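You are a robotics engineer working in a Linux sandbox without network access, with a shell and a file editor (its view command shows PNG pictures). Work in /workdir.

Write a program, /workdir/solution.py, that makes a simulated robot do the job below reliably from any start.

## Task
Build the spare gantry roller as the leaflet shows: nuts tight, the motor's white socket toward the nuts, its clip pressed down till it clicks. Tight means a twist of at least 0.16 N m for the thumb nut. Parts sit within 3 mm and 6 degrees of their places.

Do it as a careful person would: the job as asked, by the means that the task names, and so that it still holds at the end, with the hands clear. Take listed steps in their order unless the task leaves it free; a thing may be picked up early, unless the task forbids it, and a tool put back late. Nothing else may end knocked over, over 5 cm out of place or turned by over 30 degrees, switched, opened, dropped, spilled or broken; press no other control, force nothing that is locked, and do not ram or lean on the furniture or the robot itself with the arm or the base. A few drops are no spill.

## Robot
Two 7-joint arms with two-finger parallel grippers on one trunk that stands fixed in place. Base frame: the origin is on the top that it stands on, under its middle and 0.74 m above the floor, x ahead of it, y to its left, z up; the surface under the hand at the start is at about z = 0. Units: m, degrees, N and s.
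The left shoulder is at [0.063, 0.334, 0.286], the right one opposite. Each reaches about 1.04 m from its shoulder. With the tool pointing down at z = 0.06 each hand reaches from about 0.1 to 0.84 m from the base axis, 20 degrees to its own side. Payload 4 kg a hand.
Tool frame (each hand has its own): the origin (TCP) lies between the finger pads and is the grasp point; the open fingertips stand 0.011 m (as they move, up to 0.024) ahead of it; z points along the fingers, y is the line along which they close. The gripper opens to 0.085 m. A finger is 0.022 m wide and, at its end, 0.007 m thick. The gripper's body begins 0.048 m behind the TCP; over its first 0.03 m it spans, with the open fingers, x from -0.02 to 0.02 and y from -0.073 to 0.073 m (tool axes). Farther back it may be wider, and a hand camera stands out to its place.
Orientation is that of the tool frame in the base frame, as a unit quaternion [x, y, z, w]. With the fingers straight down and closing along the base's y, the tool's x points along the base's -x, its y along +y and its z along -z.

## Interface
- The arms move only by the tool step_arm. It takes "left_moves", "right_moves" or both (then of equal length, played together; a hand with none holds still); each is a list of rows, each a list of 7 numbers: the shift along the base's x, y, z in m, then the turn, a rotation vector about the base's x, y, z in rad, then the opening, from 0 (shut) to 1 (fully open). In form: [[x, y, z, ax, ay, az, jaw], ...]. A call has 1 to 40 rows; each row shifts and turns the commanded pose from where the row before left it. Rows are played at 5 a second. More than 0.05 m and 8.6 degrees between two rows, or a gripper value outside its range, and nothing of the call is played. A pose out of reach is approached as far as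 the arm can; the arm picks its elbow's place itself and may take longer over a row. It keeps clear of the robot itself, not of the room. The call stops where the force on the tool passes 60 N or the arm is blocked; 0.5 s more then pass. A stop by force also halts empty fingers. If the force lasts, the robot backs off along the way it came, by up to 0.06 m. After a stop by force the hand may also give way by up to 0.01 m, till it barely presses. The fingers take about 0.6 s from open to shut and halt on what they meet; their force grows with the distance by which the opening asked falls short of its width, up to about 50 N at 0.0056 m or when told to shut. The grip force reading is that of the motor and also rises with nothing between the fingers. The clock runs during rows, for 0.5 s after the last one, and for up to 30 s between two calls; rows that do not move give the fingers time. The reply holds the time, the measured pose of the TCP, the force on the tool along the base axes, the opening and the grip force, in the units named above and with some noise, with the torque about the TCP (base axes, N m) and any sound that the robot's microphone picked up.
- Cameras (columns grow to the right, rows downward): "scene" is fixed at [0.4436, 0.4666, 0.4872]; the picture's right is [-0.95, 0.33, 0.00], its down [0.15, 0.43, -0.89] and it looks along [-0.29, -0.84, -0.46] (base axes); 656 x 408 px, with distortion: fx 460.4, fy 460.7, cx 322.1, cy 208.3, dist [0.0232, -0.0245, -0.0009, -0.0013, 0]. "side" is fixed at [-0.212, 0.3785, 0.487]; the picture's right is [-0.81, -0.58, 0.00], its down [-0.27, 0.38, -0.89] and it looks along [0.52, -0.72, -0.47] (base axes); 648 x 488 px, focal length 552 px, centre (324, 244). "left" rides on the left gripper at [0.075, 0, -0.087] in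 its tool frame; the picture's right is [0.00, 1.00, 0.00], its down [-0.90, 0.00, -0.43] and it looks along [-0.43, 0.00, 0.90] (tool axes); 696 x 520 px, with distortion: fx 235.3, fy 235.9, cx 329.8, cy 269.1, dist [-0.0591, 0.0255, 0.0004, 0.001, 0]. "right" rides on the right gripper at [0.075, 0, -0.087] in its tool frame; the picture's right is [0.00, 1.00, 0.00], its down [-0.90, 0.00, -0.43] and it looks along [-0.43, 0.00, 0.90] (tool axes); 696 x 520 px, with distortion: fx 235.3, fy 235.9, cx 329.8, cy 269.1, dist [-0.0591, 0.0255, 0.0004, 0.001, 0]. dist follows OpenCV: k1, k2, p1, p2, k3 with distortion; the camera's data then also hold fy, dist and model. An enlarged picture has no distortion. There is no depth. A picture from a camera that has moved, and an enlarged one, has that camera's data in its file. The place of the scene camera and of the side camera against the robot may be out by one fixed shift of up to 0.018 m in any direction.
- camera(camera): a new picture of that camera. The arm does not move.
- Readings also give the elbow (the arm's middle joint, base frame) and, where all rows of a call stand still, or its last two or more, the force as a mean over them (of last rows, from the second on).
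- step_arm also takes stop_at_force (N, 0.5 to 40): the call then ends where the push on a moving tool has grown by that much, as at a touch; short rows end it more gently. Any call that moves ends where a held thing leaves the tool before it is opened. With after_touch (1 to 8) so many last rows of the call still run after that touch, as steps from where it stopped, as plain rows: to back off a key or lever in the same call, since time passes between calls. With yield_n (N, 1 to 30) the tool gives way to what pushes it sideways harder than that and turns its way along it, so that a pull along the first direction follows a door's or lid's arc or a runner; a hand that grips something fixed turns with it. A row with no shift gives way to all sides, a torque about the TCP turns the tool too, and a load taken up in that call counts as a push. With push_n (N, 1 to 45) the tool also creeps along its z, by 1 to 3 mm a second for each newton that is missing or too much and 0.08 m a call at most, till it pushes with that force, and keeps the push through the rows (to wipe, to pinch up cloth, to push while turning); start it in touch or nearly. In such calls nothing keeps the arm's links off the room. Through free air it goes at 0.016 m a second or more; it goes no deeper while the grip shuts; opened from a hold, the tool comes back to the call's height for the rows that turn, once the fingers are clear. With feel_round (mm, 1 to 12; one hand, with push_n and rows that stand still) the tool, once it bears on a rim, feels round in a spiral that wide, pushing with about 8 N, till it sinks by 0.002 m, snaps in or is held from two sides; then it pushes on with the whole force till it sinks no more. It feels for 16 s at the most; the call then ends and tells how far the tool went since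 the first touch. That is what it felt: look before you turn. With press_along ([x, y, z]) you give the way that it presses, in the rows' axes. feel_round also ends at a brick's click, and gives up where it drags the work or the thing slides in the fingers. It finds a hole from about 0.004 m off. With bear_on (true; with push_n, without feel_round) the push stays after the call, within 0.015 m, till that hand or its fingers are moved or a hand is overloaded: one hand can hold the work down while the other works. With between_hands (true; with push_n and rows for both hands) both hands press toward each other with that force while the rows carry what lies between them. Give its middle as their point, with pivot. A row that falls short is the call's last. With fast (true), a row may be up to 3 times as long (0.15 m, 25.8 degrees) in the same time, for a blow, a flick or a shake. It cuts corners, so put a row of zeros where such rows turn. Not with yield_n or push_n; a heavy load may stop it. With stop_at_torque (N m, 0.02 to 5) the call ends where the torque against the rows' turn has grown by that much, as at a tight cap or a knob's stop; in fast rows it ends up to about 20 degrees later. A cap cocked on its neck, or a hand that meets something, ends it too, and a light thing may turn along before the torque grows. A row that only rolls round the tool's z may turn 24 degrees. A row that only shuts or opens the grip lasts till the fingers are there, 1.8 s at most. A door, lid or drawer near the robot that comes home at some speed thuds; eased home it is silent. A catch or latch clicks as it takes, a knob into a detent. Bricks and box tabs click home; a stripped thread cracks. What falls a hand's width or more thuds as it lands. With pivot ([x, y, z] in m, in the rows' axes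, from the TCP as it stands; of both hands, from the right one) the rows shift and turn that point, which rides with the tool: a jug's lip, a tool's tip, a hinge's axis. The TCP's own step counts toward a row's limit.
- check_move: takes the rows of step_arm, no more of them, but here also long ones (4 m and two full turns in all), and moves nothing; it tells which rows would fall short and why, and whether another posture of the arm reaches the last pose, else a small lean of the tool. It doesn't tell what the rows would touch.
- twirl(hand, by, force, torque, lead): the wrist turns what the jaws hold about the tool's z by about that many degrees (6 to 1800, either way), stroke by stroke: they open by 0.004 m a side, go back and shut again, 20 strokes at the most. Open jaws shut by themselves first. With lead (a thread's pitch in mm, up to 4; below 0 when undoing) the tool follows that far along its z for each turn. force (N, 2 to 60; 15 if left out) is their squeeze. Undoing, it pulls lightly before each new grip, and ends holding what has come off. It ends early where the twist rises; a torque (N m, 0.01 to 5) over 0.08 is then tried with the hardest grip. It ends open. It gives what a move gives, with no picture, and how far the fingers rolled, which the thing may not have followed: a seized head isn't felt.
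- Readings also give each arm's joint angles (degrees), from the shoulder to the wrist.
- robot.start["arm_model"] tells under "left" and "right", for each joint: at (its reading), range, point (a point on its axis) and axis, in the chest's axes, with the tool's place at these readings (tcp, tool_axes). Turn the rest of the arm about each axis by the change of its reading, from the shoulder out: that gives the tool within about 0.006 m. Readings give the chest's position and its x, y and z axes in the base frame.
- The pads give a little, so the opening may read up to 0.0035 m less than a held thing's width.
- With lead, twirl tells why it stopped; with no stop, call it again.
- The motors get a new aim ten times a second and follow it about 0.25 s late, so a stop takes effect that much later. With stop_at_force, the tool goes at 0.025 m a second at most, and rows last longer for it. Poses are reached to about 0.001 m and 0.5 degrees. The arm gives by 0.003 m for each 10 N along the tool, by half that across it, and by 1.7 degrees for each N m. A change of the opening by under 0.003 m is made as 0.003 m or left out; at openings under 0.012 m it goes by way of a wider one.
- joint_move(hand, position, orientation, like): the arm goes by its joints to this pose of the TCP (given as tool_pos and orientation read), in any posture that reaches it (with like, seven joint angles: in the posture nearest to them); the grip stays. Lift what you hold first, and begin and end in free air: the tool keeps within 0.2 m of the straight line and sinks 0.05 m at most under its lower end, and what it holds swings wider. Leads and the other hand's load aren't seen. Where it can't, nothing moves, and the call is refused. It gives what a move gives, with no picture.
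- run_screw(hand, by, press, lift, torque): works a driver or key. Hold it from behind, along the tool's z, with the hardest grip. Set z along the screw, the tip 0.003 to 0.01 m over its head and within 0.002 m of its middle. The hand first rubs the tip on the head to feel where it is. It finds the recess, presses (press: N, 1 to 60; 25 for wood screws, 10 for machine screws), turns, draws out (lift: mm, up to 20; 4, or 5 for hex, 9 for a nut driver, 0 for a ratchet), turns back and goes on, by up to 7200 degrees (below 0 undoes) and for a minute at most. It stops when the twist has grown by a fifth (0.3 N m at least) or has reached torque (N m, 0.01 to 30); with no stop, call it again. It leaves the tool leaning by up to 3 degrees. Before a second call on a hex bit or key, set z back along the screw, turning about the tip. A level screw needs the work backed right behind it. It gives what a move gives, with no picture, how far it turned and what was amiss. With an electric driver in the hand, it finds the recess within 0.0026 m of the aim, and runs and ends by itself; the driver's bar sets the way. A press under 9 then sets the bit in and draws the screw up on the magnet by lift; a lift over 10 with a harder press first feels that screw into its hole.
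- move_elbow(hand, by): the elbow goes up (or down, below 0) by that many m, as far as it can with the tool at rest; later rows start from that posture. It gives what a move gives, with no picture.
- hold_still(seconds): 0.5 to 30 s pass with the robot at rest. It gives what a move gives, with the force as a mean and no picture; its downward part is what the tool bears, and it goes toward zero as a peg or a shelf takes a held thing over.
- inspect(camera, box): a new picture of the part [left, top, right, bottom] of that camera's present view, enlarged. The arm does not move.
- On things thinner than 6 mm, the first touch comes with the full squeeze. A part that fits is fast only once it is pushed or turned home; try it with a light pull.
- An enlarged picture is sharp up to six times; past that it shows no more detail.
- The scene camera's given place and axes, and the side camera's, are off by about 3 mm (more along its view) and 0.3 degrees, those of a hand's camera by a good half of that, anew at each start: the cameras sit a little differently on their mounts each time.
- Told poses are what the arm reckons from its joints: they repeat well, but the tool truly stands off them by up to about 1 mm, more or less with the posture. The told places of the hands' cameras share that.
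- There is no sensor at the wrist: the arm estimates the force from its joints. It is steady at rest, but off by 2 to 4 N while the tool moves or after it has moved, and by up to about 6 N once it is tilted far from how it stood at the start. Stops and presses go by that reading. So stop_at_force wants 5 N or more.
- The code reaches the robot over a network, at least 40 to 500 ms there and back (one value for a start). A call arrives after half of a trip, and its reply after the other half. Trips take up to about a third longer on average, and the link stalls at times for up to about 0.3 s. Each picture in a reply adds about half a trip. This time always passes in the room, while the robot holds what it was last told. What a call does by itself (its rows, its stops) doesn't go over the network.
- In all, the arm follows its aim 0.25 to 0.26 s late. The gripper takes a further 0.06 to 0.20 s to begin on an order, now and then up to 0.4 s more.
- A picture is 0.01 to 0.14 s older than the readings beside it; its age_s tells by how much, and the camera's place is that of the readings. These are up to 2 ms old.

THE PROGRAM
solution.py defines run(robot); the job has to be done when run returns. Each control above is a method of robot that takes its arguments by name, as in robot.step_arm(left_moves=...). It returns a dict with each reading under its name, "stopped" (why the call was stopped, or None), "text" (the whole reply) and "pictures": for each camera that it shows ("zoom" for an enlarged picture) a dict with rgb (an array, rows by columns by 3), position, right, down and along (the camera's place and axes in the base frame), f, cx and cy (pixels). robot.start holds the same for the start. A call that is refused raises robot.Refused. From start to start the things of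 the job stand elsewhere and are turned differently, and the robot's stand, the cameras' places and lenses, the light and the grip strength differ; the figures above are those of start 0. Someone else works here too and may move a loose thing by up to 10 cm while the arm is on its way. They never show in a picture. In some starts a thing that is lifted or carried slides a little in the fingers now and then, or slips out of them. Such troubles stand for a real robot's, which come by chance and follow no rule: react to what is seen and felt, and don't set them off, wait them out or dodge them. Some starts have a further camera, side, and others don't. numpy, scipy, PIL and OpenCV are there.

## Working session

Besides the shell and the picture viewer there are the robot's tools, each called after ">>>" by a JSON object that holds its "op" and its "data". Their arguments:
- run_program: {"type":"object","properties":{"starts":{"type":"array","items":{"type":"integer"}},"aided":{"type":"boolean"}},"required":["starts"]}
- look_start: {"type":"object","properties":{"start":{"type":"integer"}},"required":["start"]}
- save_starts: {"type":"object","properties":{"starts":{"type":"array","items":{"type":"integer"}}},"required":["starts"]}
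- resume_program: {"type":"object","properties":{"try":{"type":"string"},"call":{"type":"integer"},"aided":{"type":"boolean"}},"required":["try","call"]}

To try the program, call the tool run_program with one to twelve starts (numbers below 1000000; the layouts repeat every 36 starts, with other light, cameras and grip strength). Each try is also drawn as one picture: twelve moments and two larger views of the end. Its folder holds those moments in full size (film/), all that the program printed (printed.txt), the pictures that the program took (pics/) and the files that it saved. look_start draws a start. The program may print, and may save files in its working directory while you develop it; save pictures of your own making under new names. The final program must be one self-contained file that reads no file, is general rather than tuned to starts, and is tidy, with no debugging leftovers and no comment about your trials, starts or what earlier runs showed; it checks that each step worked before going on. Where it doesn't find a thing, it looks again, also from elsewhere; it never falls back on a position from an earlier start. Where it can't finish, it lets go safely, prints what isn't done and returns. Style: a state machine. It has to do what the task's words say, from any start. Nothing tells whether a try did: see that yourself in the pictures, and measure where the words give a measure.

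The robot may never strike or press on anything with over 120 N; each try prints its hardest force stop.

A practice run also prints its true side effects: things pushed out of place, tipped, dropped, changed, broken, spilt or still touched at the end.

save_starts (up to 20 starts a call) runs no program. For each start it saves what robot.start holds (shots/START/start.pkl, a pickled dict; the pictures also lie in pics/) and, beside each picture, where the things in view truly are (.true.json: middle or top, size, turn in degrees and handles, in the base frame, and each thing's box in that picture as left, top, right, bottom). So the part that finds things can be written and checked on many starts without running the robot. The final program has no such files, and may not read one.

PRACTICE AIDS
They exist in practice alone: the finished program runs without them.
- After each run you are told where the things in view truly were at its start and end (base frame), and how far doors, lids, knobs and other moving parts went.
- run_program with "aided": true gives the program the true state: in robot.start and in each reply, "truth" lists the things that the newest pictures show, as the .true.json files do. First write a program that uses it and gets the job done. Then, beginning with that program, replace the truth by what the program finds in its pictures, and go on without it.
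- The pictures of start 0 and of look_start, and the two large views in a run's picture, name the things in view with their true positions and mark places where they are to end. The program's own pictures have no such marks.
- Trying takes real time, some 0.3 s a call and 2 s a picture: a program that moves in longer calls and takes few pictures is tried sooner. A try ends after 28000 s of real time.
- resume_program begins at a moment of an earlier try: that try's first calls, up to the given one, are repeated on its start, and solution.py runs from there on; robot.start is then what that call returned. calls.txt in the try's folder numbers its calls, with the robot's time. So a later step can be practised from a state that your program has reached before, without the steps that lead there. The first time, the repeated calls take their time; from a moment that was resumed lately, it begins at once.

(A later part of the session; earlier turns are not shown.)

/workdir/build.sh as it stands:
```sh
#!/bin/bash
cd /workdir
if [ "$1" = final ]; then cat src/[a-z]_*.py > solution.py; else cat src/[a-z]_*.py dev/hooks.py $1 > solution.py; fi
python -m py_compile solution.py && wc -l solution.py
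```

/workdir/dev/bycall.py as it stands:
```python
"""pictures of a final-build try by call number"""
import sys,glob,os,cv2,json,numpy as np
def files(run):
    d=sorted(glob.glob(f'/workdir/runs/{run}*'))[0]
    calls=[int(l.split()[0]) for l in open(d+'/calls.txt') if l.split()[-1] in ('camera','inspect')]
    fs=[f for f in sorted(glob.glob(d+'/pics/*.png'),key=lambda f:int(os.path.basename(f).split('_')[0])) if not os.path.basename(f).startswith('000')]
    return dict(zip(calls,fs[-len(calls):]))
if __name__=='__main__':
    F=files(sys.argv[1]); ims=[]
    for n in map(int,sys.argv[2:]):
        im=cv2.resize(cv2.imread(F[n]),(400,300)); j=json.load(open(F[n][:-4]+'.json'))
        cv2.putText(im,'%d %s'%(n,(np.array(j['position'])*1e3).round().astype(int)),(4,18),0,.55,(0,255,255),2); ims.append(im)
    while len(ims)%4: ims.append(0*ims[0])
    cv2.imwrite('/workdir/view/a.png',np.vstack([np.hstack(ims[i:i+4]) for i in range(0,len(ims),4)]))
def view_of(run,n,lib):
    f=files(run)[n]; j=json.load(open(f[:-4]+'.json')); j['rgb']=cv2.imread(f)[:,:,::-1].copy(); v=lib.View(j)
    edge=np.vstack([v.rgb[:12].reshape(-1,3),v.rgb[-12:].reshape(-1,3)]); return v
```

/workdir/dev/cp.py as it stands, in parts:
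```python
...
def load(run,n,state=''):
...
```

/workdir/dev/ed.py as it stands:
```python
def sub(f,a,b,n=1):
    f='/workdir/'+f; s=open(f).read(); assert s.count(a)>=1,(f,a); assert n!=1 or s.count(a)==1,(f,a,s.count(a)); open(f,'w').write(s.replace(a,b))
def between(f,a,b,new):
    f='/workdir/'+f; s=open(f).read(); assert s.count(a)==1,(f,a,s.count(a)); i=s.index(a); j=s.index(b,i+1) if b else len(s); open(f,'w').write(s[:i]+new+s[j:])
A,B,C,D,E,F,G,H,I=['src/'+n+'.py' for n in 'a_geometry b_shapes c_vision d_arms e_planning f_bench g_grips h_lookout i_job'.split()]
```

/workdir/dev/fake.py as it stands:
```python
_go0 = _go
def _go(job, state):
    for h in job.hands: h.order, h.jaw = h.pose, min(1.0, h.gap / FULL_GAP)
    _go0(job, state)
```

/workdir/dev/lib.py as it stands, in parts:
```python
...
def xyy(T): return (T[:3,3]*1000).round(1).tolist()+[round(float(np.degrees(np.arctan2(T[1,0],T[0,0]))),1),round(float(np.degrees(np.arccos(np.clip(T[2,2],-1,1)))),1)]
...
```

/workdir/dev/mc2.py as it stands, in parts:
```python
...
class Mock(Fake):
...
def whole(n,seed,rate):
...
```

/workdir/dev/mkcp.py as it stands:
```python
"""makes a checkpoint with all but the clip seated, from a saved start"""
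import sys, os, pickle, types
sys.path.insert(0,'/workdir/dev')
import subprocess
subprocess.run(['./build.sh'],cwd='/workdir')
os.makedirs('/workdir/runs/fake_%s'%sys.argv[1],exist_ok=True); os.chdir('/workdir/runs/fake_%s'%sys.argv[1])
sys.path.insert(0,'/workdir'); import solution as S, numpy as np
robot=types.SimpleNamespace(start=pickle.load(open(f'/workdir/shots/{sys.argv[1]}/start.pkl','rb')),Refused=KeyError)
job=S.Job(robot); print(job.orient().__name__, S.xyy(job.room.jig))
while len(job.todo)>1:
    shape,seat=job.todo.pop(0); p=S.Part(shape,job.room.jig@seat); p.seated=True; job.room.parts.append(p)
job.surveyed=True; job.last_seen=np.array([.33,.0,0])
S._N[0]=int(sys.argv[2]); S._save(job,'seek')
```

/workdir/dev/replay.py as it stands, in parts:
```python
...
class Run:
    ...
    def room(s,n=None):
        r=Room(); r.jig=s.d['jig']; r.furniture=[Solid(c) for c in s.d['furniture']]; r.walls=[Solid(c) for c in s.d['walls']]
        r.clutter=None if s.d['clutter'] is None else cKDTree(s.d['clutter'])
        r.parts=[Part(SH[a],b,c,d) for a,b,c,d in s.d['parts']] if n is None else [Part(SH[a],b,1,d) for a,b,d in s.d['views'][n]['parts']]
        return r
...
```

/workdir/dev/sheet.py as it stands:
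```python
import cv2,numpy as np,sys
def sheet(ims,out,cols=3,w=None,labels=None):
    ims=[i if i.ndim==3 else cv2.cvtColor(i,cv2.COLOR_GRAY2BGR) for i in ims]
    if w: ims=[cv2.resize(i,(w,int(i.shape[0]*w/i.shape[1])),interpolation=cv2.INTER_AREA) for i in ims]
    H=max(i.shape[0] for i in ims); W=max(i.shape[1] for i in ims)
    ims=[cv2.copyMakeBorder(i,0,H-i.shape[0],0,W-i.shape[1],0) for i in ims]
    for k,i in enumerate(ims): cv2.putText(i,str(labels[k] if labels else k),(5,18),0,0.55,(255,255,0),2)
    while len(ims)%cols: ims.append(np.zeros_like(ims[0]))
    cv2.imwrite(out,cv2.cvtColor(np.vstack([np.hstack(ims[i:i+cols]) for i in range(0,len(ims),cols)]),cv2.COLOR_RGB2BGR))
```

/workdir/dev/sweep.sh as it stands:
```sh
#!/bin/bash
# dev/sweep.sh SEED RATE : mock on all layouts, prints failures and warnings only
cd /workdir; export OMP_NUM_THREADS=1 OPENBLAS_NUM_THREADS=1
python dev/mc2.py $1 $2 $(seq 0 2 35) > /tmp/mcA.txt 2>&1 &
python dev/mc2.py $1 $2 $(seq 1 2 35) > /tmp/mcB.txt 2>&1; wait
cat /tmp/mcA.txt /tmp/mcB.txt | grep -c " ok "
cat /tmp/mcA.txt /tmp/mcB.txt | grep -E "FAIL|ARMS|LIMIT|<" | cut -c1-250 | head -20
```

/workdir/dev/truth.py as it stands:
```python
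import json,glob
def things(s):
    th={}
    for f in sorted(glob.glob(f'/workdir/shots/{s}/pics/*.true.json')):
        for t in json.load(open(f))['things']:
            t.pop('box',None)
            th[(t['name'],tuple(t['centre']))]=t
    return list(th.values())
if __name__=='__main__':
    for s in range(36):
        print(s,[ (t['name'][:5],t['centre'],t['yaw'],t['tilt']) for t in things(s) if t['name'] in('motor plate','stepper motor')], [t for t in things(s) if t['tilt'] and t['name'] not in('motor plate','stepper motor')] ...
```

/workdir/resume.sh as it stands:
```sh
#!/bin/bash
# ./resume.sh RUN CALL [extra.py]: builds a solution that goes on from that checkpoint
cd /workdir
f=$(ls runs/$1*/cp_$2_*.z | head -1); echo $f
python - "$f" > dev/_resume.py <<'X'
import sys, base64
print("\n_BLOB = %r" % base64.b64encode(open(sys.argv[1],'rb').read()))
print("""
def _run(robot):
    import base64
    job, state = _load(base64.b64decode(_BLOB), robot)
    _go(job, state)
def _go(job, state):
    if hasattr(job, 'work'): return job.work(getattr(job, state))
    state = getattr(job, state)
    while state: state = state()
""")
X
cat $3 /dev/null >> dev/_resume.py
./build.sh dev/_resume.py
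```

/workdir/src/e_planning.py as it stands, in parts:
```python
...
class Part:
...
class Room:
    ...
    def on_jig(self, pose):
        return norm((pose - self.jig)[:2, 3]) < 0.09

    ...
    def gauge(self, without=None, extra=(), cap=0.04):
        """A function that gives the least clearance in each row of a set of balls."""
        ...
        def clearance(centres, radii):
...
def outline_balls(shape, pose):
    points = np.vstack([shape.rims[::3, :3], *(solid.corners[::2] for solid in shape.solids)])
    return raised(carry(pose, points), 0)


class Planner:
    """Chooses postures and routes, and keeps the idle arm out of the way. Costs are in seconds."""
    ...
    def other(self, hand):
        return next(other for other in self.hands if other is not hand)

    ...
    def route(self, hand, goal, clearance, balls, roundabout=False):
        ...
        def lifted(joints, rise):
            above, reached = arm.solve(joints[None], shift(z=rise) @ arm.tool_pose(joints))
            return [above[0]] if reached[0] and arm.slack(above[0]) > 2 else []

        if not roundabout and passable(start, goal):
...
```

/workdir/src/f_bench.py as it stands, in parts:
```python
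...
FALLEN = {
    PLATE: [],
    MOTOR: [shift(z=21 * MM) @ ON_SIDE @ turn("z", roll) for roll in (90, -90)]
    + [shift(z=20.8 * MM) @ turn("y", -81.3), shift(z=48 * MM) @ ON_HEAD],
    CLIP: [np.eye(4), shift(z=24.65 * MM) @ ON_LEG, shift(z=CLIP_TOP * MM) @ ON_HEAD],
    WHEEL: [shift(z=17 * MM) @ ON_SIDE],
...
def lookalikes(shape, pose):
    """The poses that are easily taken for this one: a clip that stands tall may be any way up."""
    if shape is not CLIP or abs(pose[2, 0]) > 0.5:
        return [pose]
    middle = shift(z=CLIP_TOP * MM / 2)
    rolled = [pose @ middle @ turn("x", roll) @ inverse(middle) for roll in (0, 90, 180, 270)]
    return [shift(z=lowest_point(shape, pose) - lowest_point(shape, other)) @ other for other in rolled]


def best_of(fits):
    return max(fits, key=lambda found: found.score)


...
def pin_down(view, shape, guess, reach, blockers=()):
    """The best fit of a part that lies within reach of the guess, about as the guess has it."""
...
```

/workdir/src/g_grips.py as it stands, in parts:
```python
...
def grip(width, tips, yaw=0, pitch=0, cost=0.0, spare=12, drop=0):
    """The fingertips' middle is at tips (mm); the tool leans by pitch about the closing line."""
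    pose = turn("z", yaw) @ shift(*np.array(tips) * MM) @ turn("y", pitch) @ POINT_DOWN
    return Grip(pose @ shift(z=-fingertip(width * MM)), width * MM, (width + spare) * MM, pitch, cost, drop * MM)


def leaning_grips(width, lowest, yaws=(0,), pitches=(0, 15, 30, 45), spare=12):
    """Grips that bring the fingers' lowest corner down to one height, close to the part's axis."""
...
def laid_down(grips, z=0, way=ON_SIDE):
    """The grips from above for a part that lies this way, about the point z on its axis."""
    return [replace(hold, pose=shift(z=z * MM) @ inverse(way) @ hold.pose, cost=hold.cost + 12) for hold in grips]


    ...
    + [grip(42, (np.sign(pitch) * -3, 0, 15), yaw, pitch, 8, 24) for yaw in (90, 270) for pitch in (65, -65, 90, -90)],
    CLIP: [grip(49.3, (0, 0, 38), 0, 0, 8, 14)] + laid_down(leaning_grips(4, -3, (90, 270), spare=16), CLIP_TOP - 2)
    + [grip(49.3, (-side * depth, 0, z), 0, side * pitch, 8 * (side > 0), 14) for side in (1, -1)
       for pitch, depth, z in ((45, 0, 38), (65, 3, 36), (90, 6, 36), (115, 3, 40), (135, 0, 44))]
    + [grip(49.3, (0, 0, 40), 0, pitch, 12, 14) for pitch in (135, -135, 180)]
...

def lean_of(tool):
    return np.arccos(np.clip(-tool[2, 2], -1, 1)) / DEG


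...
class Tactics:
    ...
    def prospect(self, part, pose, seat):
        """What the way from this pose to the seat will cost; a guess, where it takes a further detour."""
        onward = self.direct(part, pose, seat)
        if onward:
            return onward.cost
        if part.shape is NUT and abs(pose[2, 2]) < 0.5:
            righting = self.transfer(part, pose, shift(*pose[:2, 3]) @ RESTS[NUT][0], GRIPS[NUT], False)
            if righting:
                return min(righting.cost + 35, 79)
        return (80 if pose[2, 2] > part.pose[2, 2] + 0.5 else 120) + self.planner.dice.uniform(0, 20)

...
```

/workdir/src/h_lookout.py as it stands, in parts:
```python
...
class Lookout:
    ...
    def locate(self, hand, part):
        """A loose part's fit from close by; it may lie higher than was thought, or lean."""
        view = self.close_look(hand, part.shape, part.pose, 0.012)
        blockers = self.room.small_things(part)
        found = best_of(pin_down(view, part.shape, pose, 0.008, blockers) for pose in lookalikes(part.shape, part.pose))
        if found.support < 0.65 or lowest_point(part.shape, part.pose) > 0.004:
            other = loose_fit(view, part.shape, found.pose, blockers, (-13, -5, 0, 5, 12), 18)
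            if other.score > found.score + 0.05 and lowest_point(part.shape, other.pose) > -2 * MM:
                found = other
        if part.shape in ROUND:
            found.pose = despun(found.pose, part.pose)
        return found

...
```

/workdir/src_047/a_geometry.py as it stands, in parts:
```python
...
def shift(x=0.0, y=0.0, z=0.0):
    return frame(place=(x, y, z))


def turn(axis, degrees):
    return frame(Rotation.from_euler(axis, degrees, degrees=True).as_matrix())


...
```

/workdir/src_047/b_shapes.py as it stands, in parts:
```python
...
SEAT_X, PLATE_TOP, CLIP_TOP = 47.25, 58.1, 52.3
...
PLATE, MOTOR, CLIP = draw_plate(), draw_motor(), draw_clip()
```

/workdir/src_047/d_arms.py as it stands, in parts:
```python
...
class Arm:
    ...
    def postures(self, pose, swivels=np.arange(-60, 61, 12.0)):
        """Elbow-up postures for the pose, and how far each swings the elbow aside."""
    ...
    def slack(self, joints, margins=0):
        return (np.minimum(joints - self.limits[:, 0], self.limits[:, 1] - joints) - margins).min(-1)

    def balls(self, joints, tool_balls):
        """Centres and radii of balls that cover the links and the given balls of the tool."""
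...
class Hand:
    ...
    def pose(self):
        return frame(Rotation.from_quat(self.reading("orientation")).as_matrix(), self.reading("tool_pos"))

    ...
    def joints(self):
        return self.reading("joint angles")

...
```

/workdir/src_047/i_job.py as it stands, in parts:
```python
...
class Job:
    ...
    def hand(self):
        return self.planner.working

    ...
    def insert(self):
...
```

```bash
cd /workdir && head -3 runs/049_start3430/calls.txt; tail -2 runs/049_start3430/calls.txt; grep -E "inspect|camera" runs/049_start3430/calls.txt | tail -42 | cut -d' ' -f1 | paste -sd' '; grep -E "inspect|camera" runs/049_start3430/log.txt | cut -d' ' -f1 | paste -sd' '; cat dev/mc.py | head -60
```

```text
1 5.2 s joint_move
2 6.3 s hold_still
3 6.4 s inspect
568 1279.0 s step_arm
569 1281.2 s step_arm
288 331 334 339 340 413 416 421 422 426 428 433 438 447 450 453 455 456 459 464 470 473 476 480 483 485 490 495 500 505 510 515 520 525 530 535 540 546 551 556 561 566
#447 #450 #453 #455 #456 #459 #464 #470 #473 #476 #480 #483 #485 #490 #495 #500 #505 #510 #515 #520 #525 #530 #535 #540 #546 #551 #556 #561 #566
"""offline planning of whole jobs on true layouts with parts moved at random: python dev/mc.py SEED STARTS.."""
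from lib import *
import os
class Fake:
    class Refused(Exception): pass
    def __init__(s,n): s.start=start(n); s.log=[]
    def joint_move(s,hand,position,orientation,like):
        s.log.append(hand[0]); return {'stopped':None,'text':'',hand+'_tool_pos':position,hand+'_orientation':orientation,hand+'_joint angles':like}
    def step_arm(s,**k):
        h=s.job.hands['right_moves' in k]; P=h.order; q=h.joints[None]; s.log.append('s')
        for row in k[h.name+'_moves']: P=nudged(P,np.array(row[:6])); q=h.arm.solve(q,P)[0]
        n=h.name; return {'stopped':None,'text':'',n+'_tool_pos':P[:3,3],n+'_orientation':Rotation.from_matrix(P[:3,:3]).as_quat(),n+'_joint angles':q[0],n+'_finger_gap':row[6]*FULL_GAP}
    def hold_still(s,**k): return {'stopped':None,'text':''}
NAMES={'spacer':SPACER,'grooved wheel':WHEEL,'thumb nut':NUT,'belt idler':IDLER,'motor plate':PLATE,'stepper motor':MOTOR}
def setup(n,rng,move=0.15):
    f=Fake(n); j=f.job=Job(f); room=j.room; c=f'/tmp/room{n}.pkl'
    if not os.path.exists(c):
        j.orient(); pickle.dump((room.jig,[s.corners for s in room.furniture],[s.corners for s in room.walls]),open(c,'wb'))
    room.jig,a,b=pickle.load(open(c,'rb')); room.furniture=[Solid(x) for x in a]; room.walls=[Solid(x) for x in b]
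    room.jig=shift(round(room.jig[0,3]/.05-.6)*.05+.03,round(room.jig[1,3]/.05+.6)*.05-.03)
    pts=[raised(grid((-.04,-.165),(.05,-.11),.004)[...,:2].reshape(-1,2),z) for z in (.002,.008,.014,.02)]+[raised(grid((-.05,-.39),(0.0,-.34),.004)[...,:2].reshape(-1,2),z) for z in (.002,.01,.02,.03,.036)]
    room.clutter=cKDTree(carry(room.jig,np.vstack(pts)))
    for t in things(n):
        sh=NAMES[t['name']]; rest=RESTS[sh][int(sh is MOTOR and (t['centre'][2]<.03 or rng.random()<.1))]
        room.parts.append(Part(sh,shift(*t['centre'][:2])@turn('z',t['yaw']+90 if sh is PLATE else t['yaw']-90 if sh is MOTOR and t['centre'][2]<.03 else rng.uniform(0,360))@rest))
    def free(p): return room.gauge(p)(outline_balls(p.shape,p.pose)[None,:,:3],np.zeros(1))[0]>.006
    clip=Part(CLIP,np.eye(4)); room.parts.append(clip)
    real=pickle.load(open('/workdir/dev/clips.pkl','rb'))[n][2]
    clip.pose=shift(*real[:2,3])@turn('z',np.arctan2(real[1,2],real[0,2])/DEG-np.arctan2(RESTS[CLIP][0][1,2],RESTS[CLIP][0][0,2])/DEG)@RESTS[CLIP][0]
    while os.environ.get('RANDOM_CLIP'):
        clip.pose=room.jig@shift(rng.uniform(-.2,.22),rng.uniform(-.5,-.12))@turn('z',rng.uniform(0,360))@RESTS[CLIP][0]
        if free(clip) and room.gauge(clip)(clip.pose[None,None,:3,3],np.zeros(1))[0]>.025: break
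    keep=np.ones(len(room.clutter.data),bool)
    for p in room.parts: keep&=distance_to(p.solids(),room.clutter.data,.04)>.025
    keep[0]=True
    room.clutter=cKDTree(room.clutter.data[keep])
    for p in room.parts:
        if rng.random()<move:
            old=p.pose
            for _ in range(20):
                p.pose=shift(*rng.uniform(-.07,.07,2))@old
                if free(p): break
            else: p.pose=old
    return j
def play(j):
    out=[]
    while j.todo and len(out)<40:
        t=time.time()
        try: j.choose()
        except Trouble as e:
            g=j.room.ghosts[-1]; out.append('\nNOWAY %s %s\n'%(g.shape.name,xyy(g.pose))); g.pose=j.seat; g.seated=True; j.room.parts.append(g); j.todo.pop(0); j.last_seen=None; continue
        p=j.plan; j.planner.working=p.hand; p.hand.calibrated=True; n=len(j.link.robot.log)
        try:
            p.hand.set_gap(p.grip.opening)
            j.planner.travel(p.hand,p.pick,later=[p.place.joints]); p.hand.move((shift(z=0.015)@p.hand.order,.02))
            j.link.readings[p.hand.name+'_finger_gap']=p.grip.width; j.in_hand=inverse(p.grip.pose)
            j.bring()
            if p.part.shape is NUT and p.to_seat:
                a,b=j.nut_range(); out.append('rng%d'%(b-a)+'!!!'*(b-a<70))
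            p.hand.move((shift(z=0.02)@p.hand.order,.02))
```

```bash
cd /workdir && sed -i 's/return dict(zip(calls,fs\[-len(calls):\]))/return dict(zip(calls[::-1],fs[::-1]))/' dev/bycall.py && python dev/bycall.py 049_start3430 470 476 480 546
cat > /tmp/dbg16.py <<'X'
import sys; sys.path.insert(0,'/workdir/dev')
from mc2 import *
import mc2
oc=Mock.check
def check(s,h,q):
    n=len(s.notes); oc(s,h,q)
    if len(s.notes)>n:
        o=s.job.planner.other(h); print(s.notes[-1],h.name,'from',h.joints.round(),'q',q.round(),'other',o.joints.round(), [f.name for f in traceback.extract_stack()][-9:-2],file=sys.stderr)
Mock.check=check
print(whole(16,21,.05))
X
timeout 300 python /tmp/dbg16.py 2>&1 | cut -c1-330 | head
```

```text
ARMS bring -35 right from [-26.  34.  -0.  77.   0.  69. 148.] q [29. 19. -0. 90.  0. 71. 67.] other [ 49.  43.  13.  37.  24. 103. -31.] ['whole', 'bring', 'travel', 'follow', 'stride', 'swing', 'call']
ARMS bring -57 right from [-26.  34.  -0.  77.   0.  69. 148.] q [43. 16. -0. 93.  0. 71. 47.] other [ 49.  43.  13.  37.  24. 103. -31.] ['whole', 'bring', 'travel', 'follow', 'stride', 'swing', 'call']
ARMS bring -30 right from [43. 16. -0. 93.  0. 71. 47.] q [43. 19. -0. 96.  0. 65. 47.] other [ 49.  43.  13.  37.  24. 103. -31.] ['whole', 'bring', 'travel', 'follow', 'stride', 'swing', 'call']
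ok drop-nut aside-nut aside-clip ARMS bring -35 ARMS bring -57 ARMS bring -30
```

View /workdir/view/a.png

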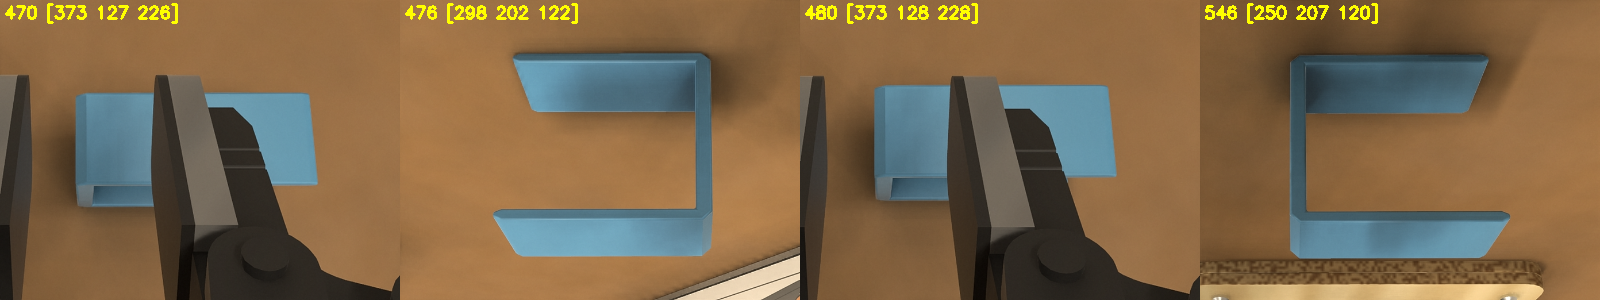

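```bash
cd /workdir && cat > /tmp/dbg16.py <<'X'
import sys; sys.path.insert(0,'/workdir/dev')
from mc2 import *
import mc2
om=Planner.make_way; orr=Planner.route; ob=Planner.back_away
log=[]
def mw(s,idle,busy,postures,margin):
    a=idle.joints; log.append('MW %s %s margin %s busy %s -> %s'%(idle.name,a.round(),margin,postures[0].round(),postures[7].round()))
    om(s,idle,busy,postures,margin); log.append('  now %s tcp %s'%(idle.joints.round(),idle.pose[:3,3].round(3)))
def rt(s,hand,goal,*a,**k):
    r=orr(s,hand,goal,*a,**k); log.append('  route %s %s %s'%(hand.name,goal.round(),None if r is None else len(r))); return r
def ba(s,*a): log.append('  back_away'); ob(s,*a)
Planner.make_way,Planner.route,Planner.back_away=mw,rt,ba
oc=Mock.check
def check(s,h,q):
    n=len(s.notes); oc(s,h,q)
    if len(s.notes)>n and not hasattr(s,'said'):
        s.said=1; print('\n'.join(log[-16:]),file=sys.stderr)
Mock.check=check
print(whole(16,21,.05))
X
timeout 300 python /tmp/dbg16.py 2>&1 | cut -c1-230 | head -20
python - <<'X'
import sys; sys.path.insert(0,'/workdir/dev')
import lib, bycall; from lib import *
D=pickle.load(open('/workdir/runs/049_start3430/dump.pkl','rb'))
for n in (470,480,476,546,473,483):
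    print(n,[(xyy(f[3])[:2],np.round(f[4:],2).tolist()) for f in D['fits'] if f[0]==[n] and f[1]=='clip'][:4])
X
```

```text
MW right [-11. -14.  12.  59. -12.  88. -37.] margin 0.02 busy [55. 43. -0. 77.  0. 60.  5.] -> [ 76.  62.   0.  37.  -0.  82. -46.]
  now [-11. -14.  12.  59. -12.  88. -37.] tcp [ 0.397 -0.419  0.707]
  route left [ 76.  62.   0.  37.  -0.  82. -46.] 1
MW left [ 75.  61.  -3.  34.   2.  85. -31.] margin 0.02 busy [-11. -14.  12.  59. -12.  88. -37.] -> [-19.  23.  -0. 111.   0.  46.   4.]
  route left [ 49.  43.  13.  37.  24. 103. -31.] 1
  now [ 49.  43.  13.  37.  24. 103. -31.] tcp [0.575 0.05  0.39 ]
  route right [-19.  23.  -0. 111.   0.  46.   4.] 1
MW left [ 49.  43.  13.  37.  24. 103. -31.] margin 0.02 busy [-19.  22.  -0. 109.   0.  49.   4.] -> [-119.  -26.  -94.  128.  -33.   55. -135.]
  now [ 49.  43.  13.  37.  24. 103. -31.] tcp [0.575 0.05  0.39 ]
  route right [-119.  -26.  -94.  128.  -33.   55. -135.] 1
MW left [ 49.  43.  13.  37.  24. 103. -31.] margin 0.02 busy [-114.  -24.  -90.  126.  -29.   58. -139.] -> [-26.  41.  -0.  86.   0.  52. 148.]
  now [ 49.  43.  13.  37.  24. 103. -31.] tcp [0.575 0.05  0.39 ]
  route right [-26.  41.  -0.  86.   0.  52. 148.] 1
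MW left [ 49.  43.  13.  37.  24. 103. -31.] margin 0.02 busy [-26.  40.  -0.  85.   0.  54. 148.] -> [ 43.  30.  -0. 110.   0.  40.  47.]
  now [ 49.  43.  13.  37.  24. 103. -31.] tcp [0.575 0.05  0.39 ]
  route right [ 43.  30.  -0. 110.   0.  40.  47.] 3
ok drop-nut aside-nut aside-clip ARMS bring -35 ARMS bring -57 ARMS bring -30
470 [([360.3, 70.6], [0.87, 1.0, 0.49]), ([377.1, 89.5], [0.36, 0.5, 0.4]), ([397.3, 107.8], [0.88, 1.0, 0.5]), ([379.7, 90.2], [0.66, 1.0, 0.53])]
480 [([361.5, 69.3], [0.89, 1.0, 0.47]), ([378.2, 88.5], [0.33, 0.5, 0.42]), ([398.4, 106.5], [0.89, 1.0, 0.49]), ([380.7, 89.0], [0.61, 1.0, 0.55])]
476 [([360.0, 70.2], [0.84, 1.0, 1.0]), ([380.0, 88.1], [0.43, 0.7, 1.0]), ([397.2, 107.4], [0.65, 0.89, 1.0]), ([372.9, 95.0], [0.35, 0.62, 1.0])]
546 [([300.2, 71.1], [0.84, 1.0, 1.0]), ([272.4, 69.0], [0.44, 0.7, 1.0]), ([247.7, 71.0], [0.68, 0.89, 1.0]), ([273.6, 77.0], [0.33, 0.62, 1.0])]
473 [([397.3, 107.1], [0.79, 0.92, 1.0]), ([379.0, 89.7], [0.51, 0.93, 1.0]), ([360.3, 69.9], [0.88, 1.0, 1.0]), ([380.1, 89.8], [0.38, 0.97, 1.0])]
483 [([398.2, 105.8], [0.8, 0.92, 1.0]), ([379.8, 88.4], [0.51, 0.93, 1.0]), ([361.3, 68.6], [0.9, 1.0, 1.0]), ([380.4, 88.1], [0.39, 0.85, 1.0])]
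```

```bash
cd /workdir && python - <<'X'
import sys; sys.path.insert(0,'/workdir/dev')
from ed import *
sub(G,"""    CLIP: [grip(49.3, (0, 0, 38), 0, 0, 8, 14)] + laid_down(leaning_grips(4, -3, (90, 270), spare=16), CLIP_TOP - 2)
""","""    CLIP: [grip(49.3, (0, 0, 38), 0, 0, 8, 14)]
    + laid_down(leaning_grips(4, -3, (90, 270), (0, 15, 30), 16), CLIP_TOP - 2)
""")
sub(G,"""def lean_of(tool):""","""def uprightness(shape, pose):
    \"\"\"From 1 for a part that stands as on its seat down to -1 for one that is farthest from that.\"\"\"
    return pose[2, 2] - abs(pose[2, 1]) * (shape is CLIP)


def lean_of(tool):""")
sub(G,"""        return (80 if pose[2, 2] > part.pose[2, 2] + 0.5 else 120) + self.planner.dice.uniform(0, 20)""",
"""        gain = uprightness(part.shape, pose) - uprightness(part.shape, part.pose)
        return (80 if gain > 0.5 else 120) + self.planner.dice.uniform(0, 20)""")
sub(H,"""        found = best_of(pin_down(view, part.shape, pose, 0.008, blockers) for pose in lookalikes(part.shape, part.pose))
""","""        fits = [pin_down(view, part.shape, pose, 0.008, blockers) for pose in lookalikes(part.shape, part.pose)]
        found = max(fits, key=lambda found: found.score + 0.04 * (found is fits[0]))
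""")
sub(F,'''"""The poses that are easily taken for this one: a clip that stands tall may be any way up."""''','''"""This pose and those that are easily taken for it: a clip that stands tall may be any way up."""''')
sub(E,"""            return [above[0]] if reached[0] and arm.slack(above[0]) > 2 else []
""","""            before, after = clearance(*arm.balls(np.vstack([joints, above]), balls))
            return [above[0]] if reached[0] and arm.slack(above[0]) > 2 and after > min(before, 0.012) - 0.002 else []
""")
X
awk 'length>120' src/*.py
cat > dev/clipmock.py <<'X'
"""mock: only the clip is left, lying in a fallen pose: python dev/clipmock.py WHICH STARTS.."""
from mc2 import *
import mc2, mc
which=int(sys.argv[1]); _setup=mc2.setup
def setup(n,rng):
    j=_setup(n,rng); room=j.room; clip=next(p for p in room.parts if p.shape is CLIP); room.parts=[]
    while len(j.todo)>1:
        sh,seat=j.todo.pop(0); room.parts.append(Part(sh,room.jig@seat,1,True))
    room.parts.append(clip)
    for _ in range(300):
        clip.pose=room.jig@shift(rng.uniform(-.18,.2),rng.uniform(-.4,.3))@turn('z',rng.uniform(0,360))@FALLEN[CLIP][which]
        if room.gauge(clip)(outline_balls(CLIP,clip.pose)[None,:,:3],np.zeros(1))[0]>.008 and not room.on_jig(clip.pose): break
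    return j
mc2.setup=setup
for n in map(int,sys.argv[2:]):
    t=time.time(); print(n,whole(n,3,0),'[%.0fs]'%(time.time()-t),flush=True)
X
export OMP_NUM_THREADS=1 OPENBLAS_NUM_THREADS=1
(timeout 500 python dev/clipmock.py 1 $(seq 0 2 35) > /tmp/c1.txt 2>&1 &) ; timeout 500 python dev/clipmock.py 2 $(seq 1 2 35) > /tmp/c2.txt 2>&1; sleep 20; cut -c1-200 /tmp/c1.txt; echo; cut -c1-200 /tmp/c2.txt
```

```text
0 ok aside-clip [3s]
2 ok aside-clip [4s]
4 ok aside-clip [3s]
6 ok aside-clip [3s]
8 FAIL <choose: no way to take the clip>*13 GAVEUP [[268.8, -337.9, 24.6, 27.9, 90.0, 90]] [19s]
10 ok aside-clip [3s]
12 ok aside-clip [3s]
14 ok aside-clip*2 [5s]
16 ok aside-clip [3s]
18 ok aside-clip [4s]
20 ok aside-clip*2 [5s]
22 ok aside-clip*2 [4s]
24 ok aside-clip [3s]
26 ok aside-clip [4s]
28 ok aside-clip [3s]
30 ok aside-clip [3s]
32 ok aside-clip [3s]
34 ok aside-clip*2 [4s]

1 ok aside-clip [4s]
3 ok aside-clip*2 [6s]
5 ok aside-clip [4s]
7 ok aside-clip*2 [5s]
9 ok aside-clip [4s]
11 ok aside-clip [4s]
13 ok aside-clip [4s]
15 ok aside-clip [4s]
17 ok aside-clip*2 [5s]
19 ok aside-clip [4s]
21 ok aside-clip*2 [6s]
23 ok aside-clip*2 [6s]
25 ok aside-clip [4s]
27 FAIL <choose: no way to take the clip>*13 GAVEUP [[148.6, -446.9, 52.3, 131.9, 180.0, 180]] [26s]
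29 ok aside-clip [4s]
31 ok aside-clip*2 [6s]
33 ok aside-clip [4s]
35 ok aside-clip [4s]
```

```bash
cd /workdir && python dev/mkcp.py 3430 444 && ./resume.sh fake_3430 444 dev/fake.py; (dev/sweep.sh 22 0.05 > /tmp/sweep22.txt 2>&1 &)
```

```text
2660 solution.py
survey [288.7, -136.1, 0.0, 0.0, 0.0]
runs/fake_3430/cp_444_seek.z
2676 solution.py
```

>>> {"op": "resume_program", "data": {"try": "047_start3430", "call": 444}}

```text
start 3430: the program ran to its end; ended at 1311 s after 146 calls; force stops 0; side effects: none; picture: runs/050_start3430/film.png
truly, at the start (base frame, m): spacer middle [0.406, -0.196, 0.005], turned 15.0 degrees; spacer middle [0.31, -0.019, 0.005], turned 13.0 degrees; grooved wheel middle [0.295, 0.193, 0.007], turned 77.0 degrees; spacer middle [0.18, -0.17, 0.005], turned 93.0 degrees; spacer middle [0.075, 0.006, 0.005], turned -96.0 degrees; grooved wheel middle [0.339, 0.034, 0.007], turned -86.0 degrees; spacer middle [0.414, -0.108, 0.005], turned -69.0 degrees; spacer middle [0.218, 0.252, 0.005], turned 108.0 degrees; grooved wheel middle [0.238, 0.013, 0.007], turned -179.0 degrees; belt idler middle [0.175, 0.021, 0.006], turned 113.0 degrees; belt idler middle [0.265, 0.063, 0.006], turned 149.0 degrees; motor plate middle [0.204, -0.334, 0.019], turned -10.0 degrees; stepper motor middle [0.163, -0.607, 0.038], turned -66.0 degrees; thumb nut middle [0.421, -0.272, 0.009], turned -49.0 degrees; thumb nut middle [0.435, -0.428, 0.009], turned 34.0 degrees; thumb nut middle [0.429, -0.574, 0.009], turned -91.0 degrees
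truly, at the end (base frame, m): grooved wheel middle [0.23, -0.129, 0.033], turned 11.0 degrees; spacer middle [0.282, -0.088, 0.045], turned 152.0 degrees; grooved wheel middle [0.282, -0.088, 0.033], turned 149.0 degrees; belt idler middle [0.307, -0.116, 0.037], turned 148.0 degrees; motor plate middle [0.284, -0.13, 0.061], turned -91.0 degrees; stepper motor middle [0.326, -0.131, 0.067], turned -91.0 degrees; thumb nut middle [0.282, -0.088, 0.067], turned -140.0 degrees; thumb nut middle [0.28, -0.172, 0.067], turned 81.0 degrees; thumb nut middle [0.23, -0.129, 0.067], turned -143.0 degrees; motor clip middle [0.199, 0.031, 0.01], turned 45.0 degrees; bolt plate middle [0.283, -0.13, 0.036], turned -91.0 degrees; plate rest middle [0.285, -0.298, 0.007], turned -58.0 degrees; red fuse middle [0.305, 0.335, 0.014], turned -90.0 degrees; fan middle [0.38, 0.325, 0.008], turned -82.0 degrees; fuse holder middle [0.305, 0.355, 0.006], turned -90.0 degrees; yellow fuse middle [0.305, 0.375, 0.014], turned -90.0 degrees
Not done: clip
```

```bash
cd /workdir; grep -E "^(plan|locate|held|TROUBLE|parts)" runs/050_start3430/log.txt | cut -c1-215 | head -60
```

```text
parts clip 370,38,25/89 0.78
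plan clip [370.9, 38.3, 25.7, -18.2, 89.9] right pitch -45 cost 130.5 pick 0.1 place 0.1 [ 77.  38.  -2. 110.  59.  57.  38.] [  81.   42.   -2.  110.   71.   50. -143.] ASIDE [359.8, 69.9, 9.9, 51.1, 90.0]
locate clip [370.5, 38.4, 24.8, -17.9, 90.1] [-0.4  0.2 -0.9  0.2  0.2  0.3] sup0.90 col1.00 seen1.00
held clip [-0.5  0.2 -0.4 -0.4  0.1 -0.2] sup0.93 col1.00 seen0.96
plan clip [359.8, 69.9, 9.9, 51.1, 90.0] right pitch -90 cost 139.2 pick 0.1 place 0.1 [  55.   42.   -0.   86.    0.   53. -145.] [  65.   50.   -0.   67.    0.   62. -110.] ASIDE [339.8, 189.9, 9.9, 106.1, 90.0]
locate clip [360.1, 69.5, 11.2, -99.2, 90.0] [ 0.3 -0.4  1.3 -0.   0.   0.2] sup0.93 col1.00 seen1.00
held clip [ 0.1 -0.   0.4  0.1 -0.3  0.1] sup0.87 col1.00 seen0.94
plan clip [339.8, 189.9, 9.9, 106.1, 90.0] right pitch -115 cost 147.8 pick 0.1 place 0.1 [ 53.  48.   2.  77. -32.  56. -78.] [  61.   42.    8.   93.  -39.   30. -114.] ASIDE [339.8, 189.9, 9.9, 64.6, 90.0]
locate clip [340.5, 190.1, 10.6, 162.6, 89.9] [0.7 0.2 0.7 0.  0.1 0.1] sup0.88 col1.00 seen1.00
held clip [ 1.5 -0.1 -0.6 -0.1 -1.3 -0.1] sup0.80 col1.00 seen1.00
plan clip [339.8, 189.9, 9.9, 64.6, 90.0] right pitch -90 cost 138.3 pick 0.1 place 0.1 [  63.   53.   -0.   61.    0.   66. -153.] [  63.   53.   -0.   61.    0.   66. -153.] ASIDE [339.8, 189.9, 9.9, 61.1, 90.0]
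locate clip [339.9, 192.8, 11.2, -104.0, 90.1] [ 0.1  2.9  1.3 -0.1  0.  -0.3] sup0.92 col1.00 seen1.00
held clip [ 0.2 -0.   0.4  0.1 -0.3  0. ] sup0.86 col0.96 seen0.94
plan clip [339.8, 189.9, 9.9, 61.1, 90.0] right pitch 90 cost 154.1 pick 0.1 place 0.1 [63. 53. -0. 61.  0. 66. 27.] [ 75.  33.  -0. 105.   0.  43.  60.] ASIDE [199.8, 69.9, 9.9, -45.0, 90.0]
locate clip [340.2, 191.4, 11.2, 86.7, 89.7] [ 0.4  1.5  1.3  0.3 -0.   0.1] sup0.91 col1.00 seen1.00
held clip [ 0.2 -0.   0.2 -0.2 -0.2 -0.1] sup0.82 col1.00 seen0.93
plan clip [199.8, 69.9, 9.9, -45.0, 90.0] right pitch -90 cost 142.8 pick 0.1 place 0.1 [  75.   33.   -0.  105.    0.   43. -120.] [  75.   33.   -0.  105.    0.   43. -120.] ASIDE [199.8, 69.9, 9.9, 106.1, 90.0]
locate clip [200.0, 69.5, 11.0, 100.6, 90.2] [ 0.2 -0.4  1.1 -0.2 -0.  -0.1] sup0.93 col1.00 seen1.00
held clip [ 1.1 -0.   0.3  0.2 -0.7  0.1] sup0.85 col1.00 seen0.96
plan clip [199.8, 69.9, 9.9, 106.1, 90.0] right pitch -115 cost 148.9 pick 0.1 place 0.1 [ 63.  31.   8. 116. -50.  39. -60.] [74. 43. -0. 89.  7. 72. 12.] ASIDE [199.8, 69.9, 9.9, -115.4, 90.0]
locate clip [200.0, 70.0, 10.6, 150.1, 89.8] [0.2 0.1 0.8 0.1 0.1 0.1] sup0.89 col1.00 seen1.00
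held clip [-1.2  0.   0.3  0.2  0.8  0.1] sup0.82 col0.94 seen1.00
plan clip [199.8, 69.9, 9.9, -115.4, 90.0] right pitch -90 cost 141.6 pick 0.1 place 0.1 [ 69.  28.  -0. 114.   0.  38.  21.] [ 75.  30.  -0. 110.   0.  40. -75.] ASIDE [199.8, 69.9, 9.9, 151.1, 90.0]
locate clip [199.5, 71.1, 11.0, -88.7, 90.0] [-0.3  1.2  1.1 -0.  -0.  -0.1] sup0.92 col1.00 seen1.00
held clip [-0.8 -0.1  0.1 -0.1 -0.3 -0. ] sup0.87 col1.00 seen0.93
plan clip [199.8, 69.9, 9.9, 151.1, 90.0] right pitch -115 cost 147.2 pick 0.1 place 0.1 [ 60.  38.   2. 101. -27.  58. -41.] [67. 42. -2. 92. 28. 60. 50.] ASIDE [319.8, 69.9, 9.9, -69.1, 90.0]
locate clip [199.7, 70.3, 10.6, -148.2, 89.9] [-0.1  0.4  0.7 -0.1  0.1  0.2] sup0.88 col1.00 seen1.00
held clip [ 1.6 -0.1 -0.2 -0.1 -1.4  0.1] sup0.80 col0.99 seen0.95
plan clip [319.8, 69.9, 9.9, -69.1, 90.0] right pitch -90 cost 138.6 pick 0.1 place 0.1 [52. 36. -0. 98.  0. 46. 82.] [ 60.  50.  -0.  68.   0.  62. 120.] ASIDE [319.8, 189.9, 9.9, -28.9, 90.0]
locate clip [321.4, 69.4, 11.1, -149.6, 90.0] [ 1.6 -0.5  1.2 -0.   0.1 -0.1] sup0.92 col1.00 seen1.00
held clip [ 0.5 -0.1 -0.1 -0.1 -0.8 -0. ] sup0.86 col1.00 seen0.93
plan clip [319.8, 189.9, 9.9, -28.9, 90.0] right pitch -65 cost 148.3 pick 0.1 place 0.1 [ 50.  64.   0.  43. -19.  90. 133.] [ 44.  49.   0.  76. -18.  75. 144.] ASIDE [299.8, 69.9, 9.9, -25.6, 90.0]
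locate clip [320.9, 190.2, 11.1, -172.2, 90.6] [ 1.1  0.3  1.2 -0.1  0.6  0.2] sup0.92 col1.00 seen1.00
held clip [-0.3  0.1 -0.7 -0.   0.   0.2] sup0.90 col1.00 seen0.96
plan clip [299.8, 69.9, 9.9, -25.6, 90.0] right pitch -90 cost 138.3 pick 0.1 place 0.1 [ 55.  37.  -0.  95.   0.  48. 125.] [ 54.  34.  -0. 101.   0.  45.  80.] ASIDE [299.8, 69.9, 9.9, -73.9, 90.0]
locate clip [299.2, 69.8, 11.1, -113.2, 90.0] [-0.6 -0.1  1.2 -0.1  0.   0.2] sup0.91 col1.00 seen1.00
held clip [ 0.4 -0.1  0.1 -0.2 -0.7  0.1] sup0.86 col1.00 seen0.93
plan clip [299.8, 69.9, 9.9, -73.9, 90.0] right pitch -65 cost 145.5 pick 0.1 place 0.1 [ 39.  37.   3. 103. -36.  50. 124.] [ 52.  28.   8. 123. -48.  40. 131.] ASIDE [179.8, 49.9, 9.9, -87.4, 90.0]
locate clip [300.3, 69.5, 11.4, 139.3, 90.7] [ 0.5 -0.4  1.5  0.5  0.5  0.1] sup0.93 col1.00 seen1.00
held clip [ 0.3 -0.  -0.2  0.   0.3  0.1] sup0.90 col1.00 seen0.94
```

```bash
cd /workdir && sed -i 's/^while len(job.todo)>1:/job.room.jig=S.shift(.2801,-.1303)\nwhile len(job.todo)>1:/' dev/mkcp.py && python dev/mkcp.py 3430 444 && ./resume.sh fake_3430 444 dev/fake.py
```

```text
2660 solution.py
survey [288.7, -136.1, 0.0, 0.0, 0.0]
runs/fake_3430/cp_444_seek.z
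2676 solution.py
```

>>> {"op": "resume_program", "data": {"try": "047_start3430", "call": 444}}

```text
start 3430: the program ran to its end; ended at 1082 s after 44 calls; force stops 0; side effects: none; picture: runs/051_start3430/film.png
truly, at the start (base frame, m): spacer middle [0.406, -0.196, 0.005], turned 15.0 degrees; spacer middle [0.31, -0.019, 0.005], turned 13.0 degrees; grooved wheel middle [0.295, 0.193, 0.007], turned 77.0 degrees; spacer middle [0.18, -0.17, 0.005], turned 93.0 degrees; spacer middle [0.075, 0.006, 0.005], turned -96.0 degrees; grooved wheel middle [0.339, 0.034, 0.007], turned -86.0 degrees; spacer middle [0.414, -0.108, 0.005], turned -69.0 degrees; spacer middle [0.218, 0.252, 0.005], turned 108.0 degrees; grooved wheel middle [0.238, 0.013, 0.007], turned -179.0 degrees; belt idler middle [0.175, 0.021, 0.006], turned 113.0 degrees; belt idler middle [0.265, 0.063, 0.006], turned 149.0 degrees; motor plate middle [0.204, -0.334, 0.019], turned -10.0 degrees; stepper motor middle [0.163, -0.607, 0.038], turned -66.0 degrees; thumb nut middle [0.421, -0.272, 0.009], turned -49.0 degrees; thumb nut middle [0.435, -0.428, 0.009], turned 34.0 degrees; thumb nut middle [0.429, -0.574, 0.009], turned -91.0 degrees
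truly, at the end (base frame, m): grooved wheel middle [0.23, -0.129, 0.033], turned 11.0 degrees; spacer middle [0.282, -0.088, 0.045], turned 152.0 degrees; grooved wheel middle [0.282, -0.088, 0.033], turned 149.0 degrees; belt idler middle [0.307, -0.116, 0.037], turned 148.0 degrees; motor plate middle [0.284, -0.13, 0.061], turned -91.0 degrees; stepper motor middle [0.326, -0.131, 0.067], turned -91.0 degrees; thumb nut middle [0.282, -0.088, 0.067], turned -140.0 degrees; thumb nut middle [0.28, -0.172, 0.067], turned 81.0 degrees; thumb nut middle [0.23, -0.129, 0.067], turned -143.0 degrees; motor clip middle [0.329, -0.131, 0.083], turned -91.0 degrees; bolt plate middle [0.283, -0.13, 0.036], turned -91.0 degrees; plate rest middle [0.285, -0.298, 0.007], turned -58.0 degrees; roller leaflet middle [0.585, -0.106, 0.133], turned -93.0 degrees; motor block middle [0.26, -0.495, 0.015], turned -90.0 degrees
The clip has clicked; the gantry roller is built.
```

```bash
cd /workdir; cat runs/047_start3316/printed.txt | cut -c1-120; python - <<'X'
import sys,json; sys.path.insert(0,'dev'); import bycall, numpy as np
F=bycall.files('047_start3316')
print([(k,(np.array(json.load(open(F[k][:-4]+'.json'))['position'])*1e3).round().astype(int).tolist()) for k in sorted(F) if 150<k<260])
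X
```

```text
insert: the plate does not go down
insert: the plate does not go down
A nut stands fast at a twist of 0.94 N m.
A nut stands fast at a twist of 0.38 N m.
A nut stands fast at a twist of 0.41 N m.
The clip has clicked; the gantry roller is built.
[(151, [254, 312, 142]), (156, [339, -1, 153]), (157, [339, -1, 152]), (161, [340, -1, 172]), (164, [228, -127, 161]), (169, [166, -31, 161]), (170, [166, -31, 161]), (175, [166, -30, 161]), (176, [166, -30, 161]), (181, [165, -31, 162]), (182, [165, -31, 162]), (187, [160, -31, 178]), (190, [422, -354, 199]), (195, [261, 84, 216]), (196, [261, 84, 216]), (249, [350, -13, 236]), (254, [207, -40, 288]), (257, [321, -94, 288])]
```

```bash
cd /workdir && python dev/bycall.py 047_start3316 164 169 170 175 176 181 182 187; sed -n 164,187p runs/047_start3316/calls.txt | paste -sd'|'
```

```text
164 352.6 s inspect|165 357.1 s step_arm|166 358.6 s step_arm|167 360.9 s step_arm|168 363.9 s joint_move|169 364.1 s inspect|170 364.7 s inspect|171 368.1 s step_arm|172 376.0 s step_arm|173 377.5 s step_arm|174 378.6 s joint_move|175 378.7 s inspect|176 379.3 s inspect|177 382.8 s step_arm|178 390.5 s step_arm|179 391.9 s step_arm|180 393.0 s joint_move|181 393.2 s inspect|182 393.8 s inspect|183 397.3 s step_arm|184 414.5 s step_arm|185 416.4 s step_arm|186 417.9 s step_arm|187 418.0 s inspect
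```

View /workdir/view/a.png

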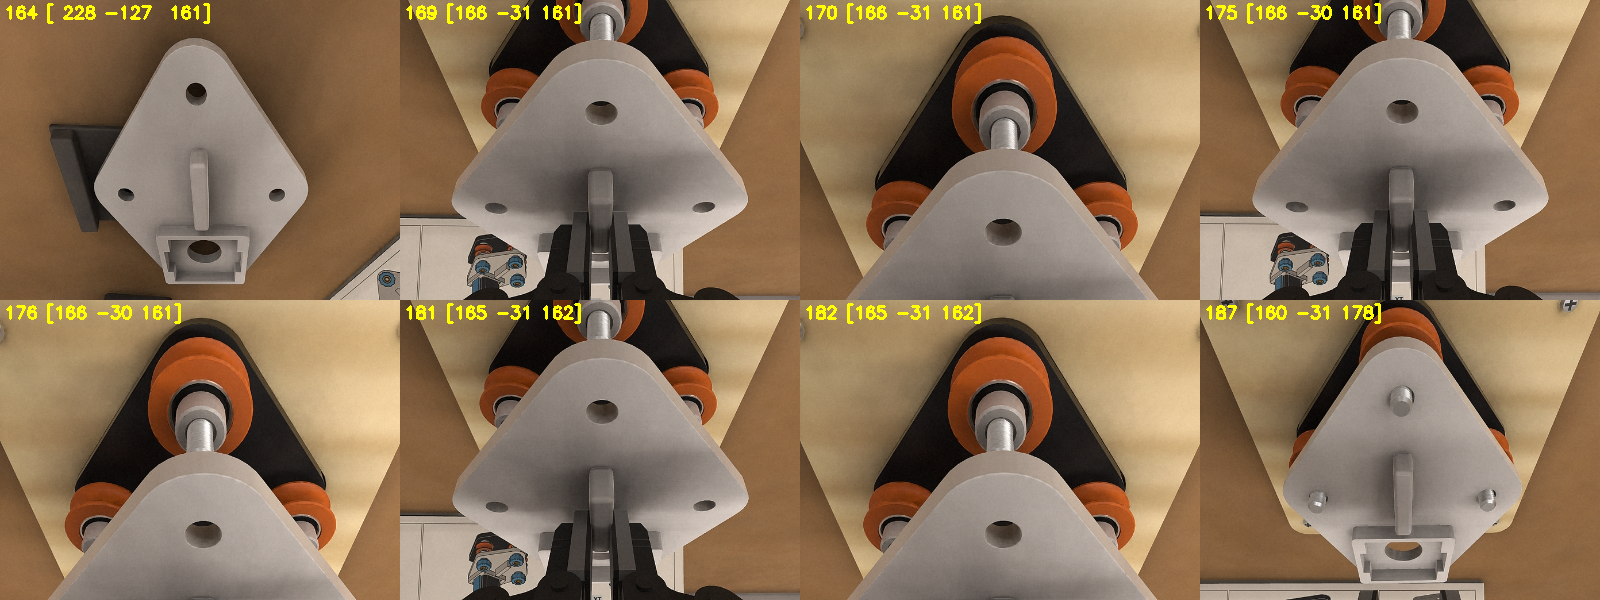

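```bash
cd /workdir && for i in $(seq 55); do [ -s /tmp/sweep22.txt ] && break; sleep 10; done; cat /tmp/sweep22.txt; grep -c " ok " /tmp/mcA.txt /tmp/mcB.txt; ./build.sh final; python - <<'X'
import re,ast,collections
s=open('/workdir/solution.py').read(); t=ast.parse(s)
names=set()
for n in ast.walk(t):
    if isinstance(n,(ast.FunctionDef,ast.ClassDef)): names.add(n.name)
for n in t.body:
    if isinstance(n,ast.Assign):
        for x in ast.walk(n.targets[0]):
            if isinstance(x,ast.Name): names.add(x.id)
    if isinstance(n,(ast.Import,ast.ImportFrom)):
        for a in n.names: names.add(a.asname or a.name)
c=collections.Counter(re.findall(r'\w+',s))
print('unused',[n for n in names if c[n]<2])
print([l for l in s.split('\n') if len(l)>120])
print(re.findall(r'.*(?:open\(|pickle|truth|start \d|trial|debug).*',s))
X
```

```text
33
6 FAIL drop-nut <choose: no way to take the clip>*13 GAVEUP [[154.8, -527.7, 9.9, -55.3, 90.0, 90]] [46s]
34 FAIL drop-spacer aside-nut*3 drop-motor <choose: no way to take the motor>*11 GAVEUP [[394.1, -46.1, 21.0, 65.3, 90.0, 90]] [89s]
3 ok drop-plate aside-nut ARMS pick -1 [31s]
7 ok <choose: no way to take the nut> aside-motor aside-nut [66s]
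19 FAIL <verify: no arm can get there>*12 GAVEUP [[178.5, -280.0, 33.0, 0.0, 0.0, 0]] [43s]
/tmp/mcA.txt:16
/tmp/mcB.txt:17
2533 solution.py
unused ['run']
[]
[]
```

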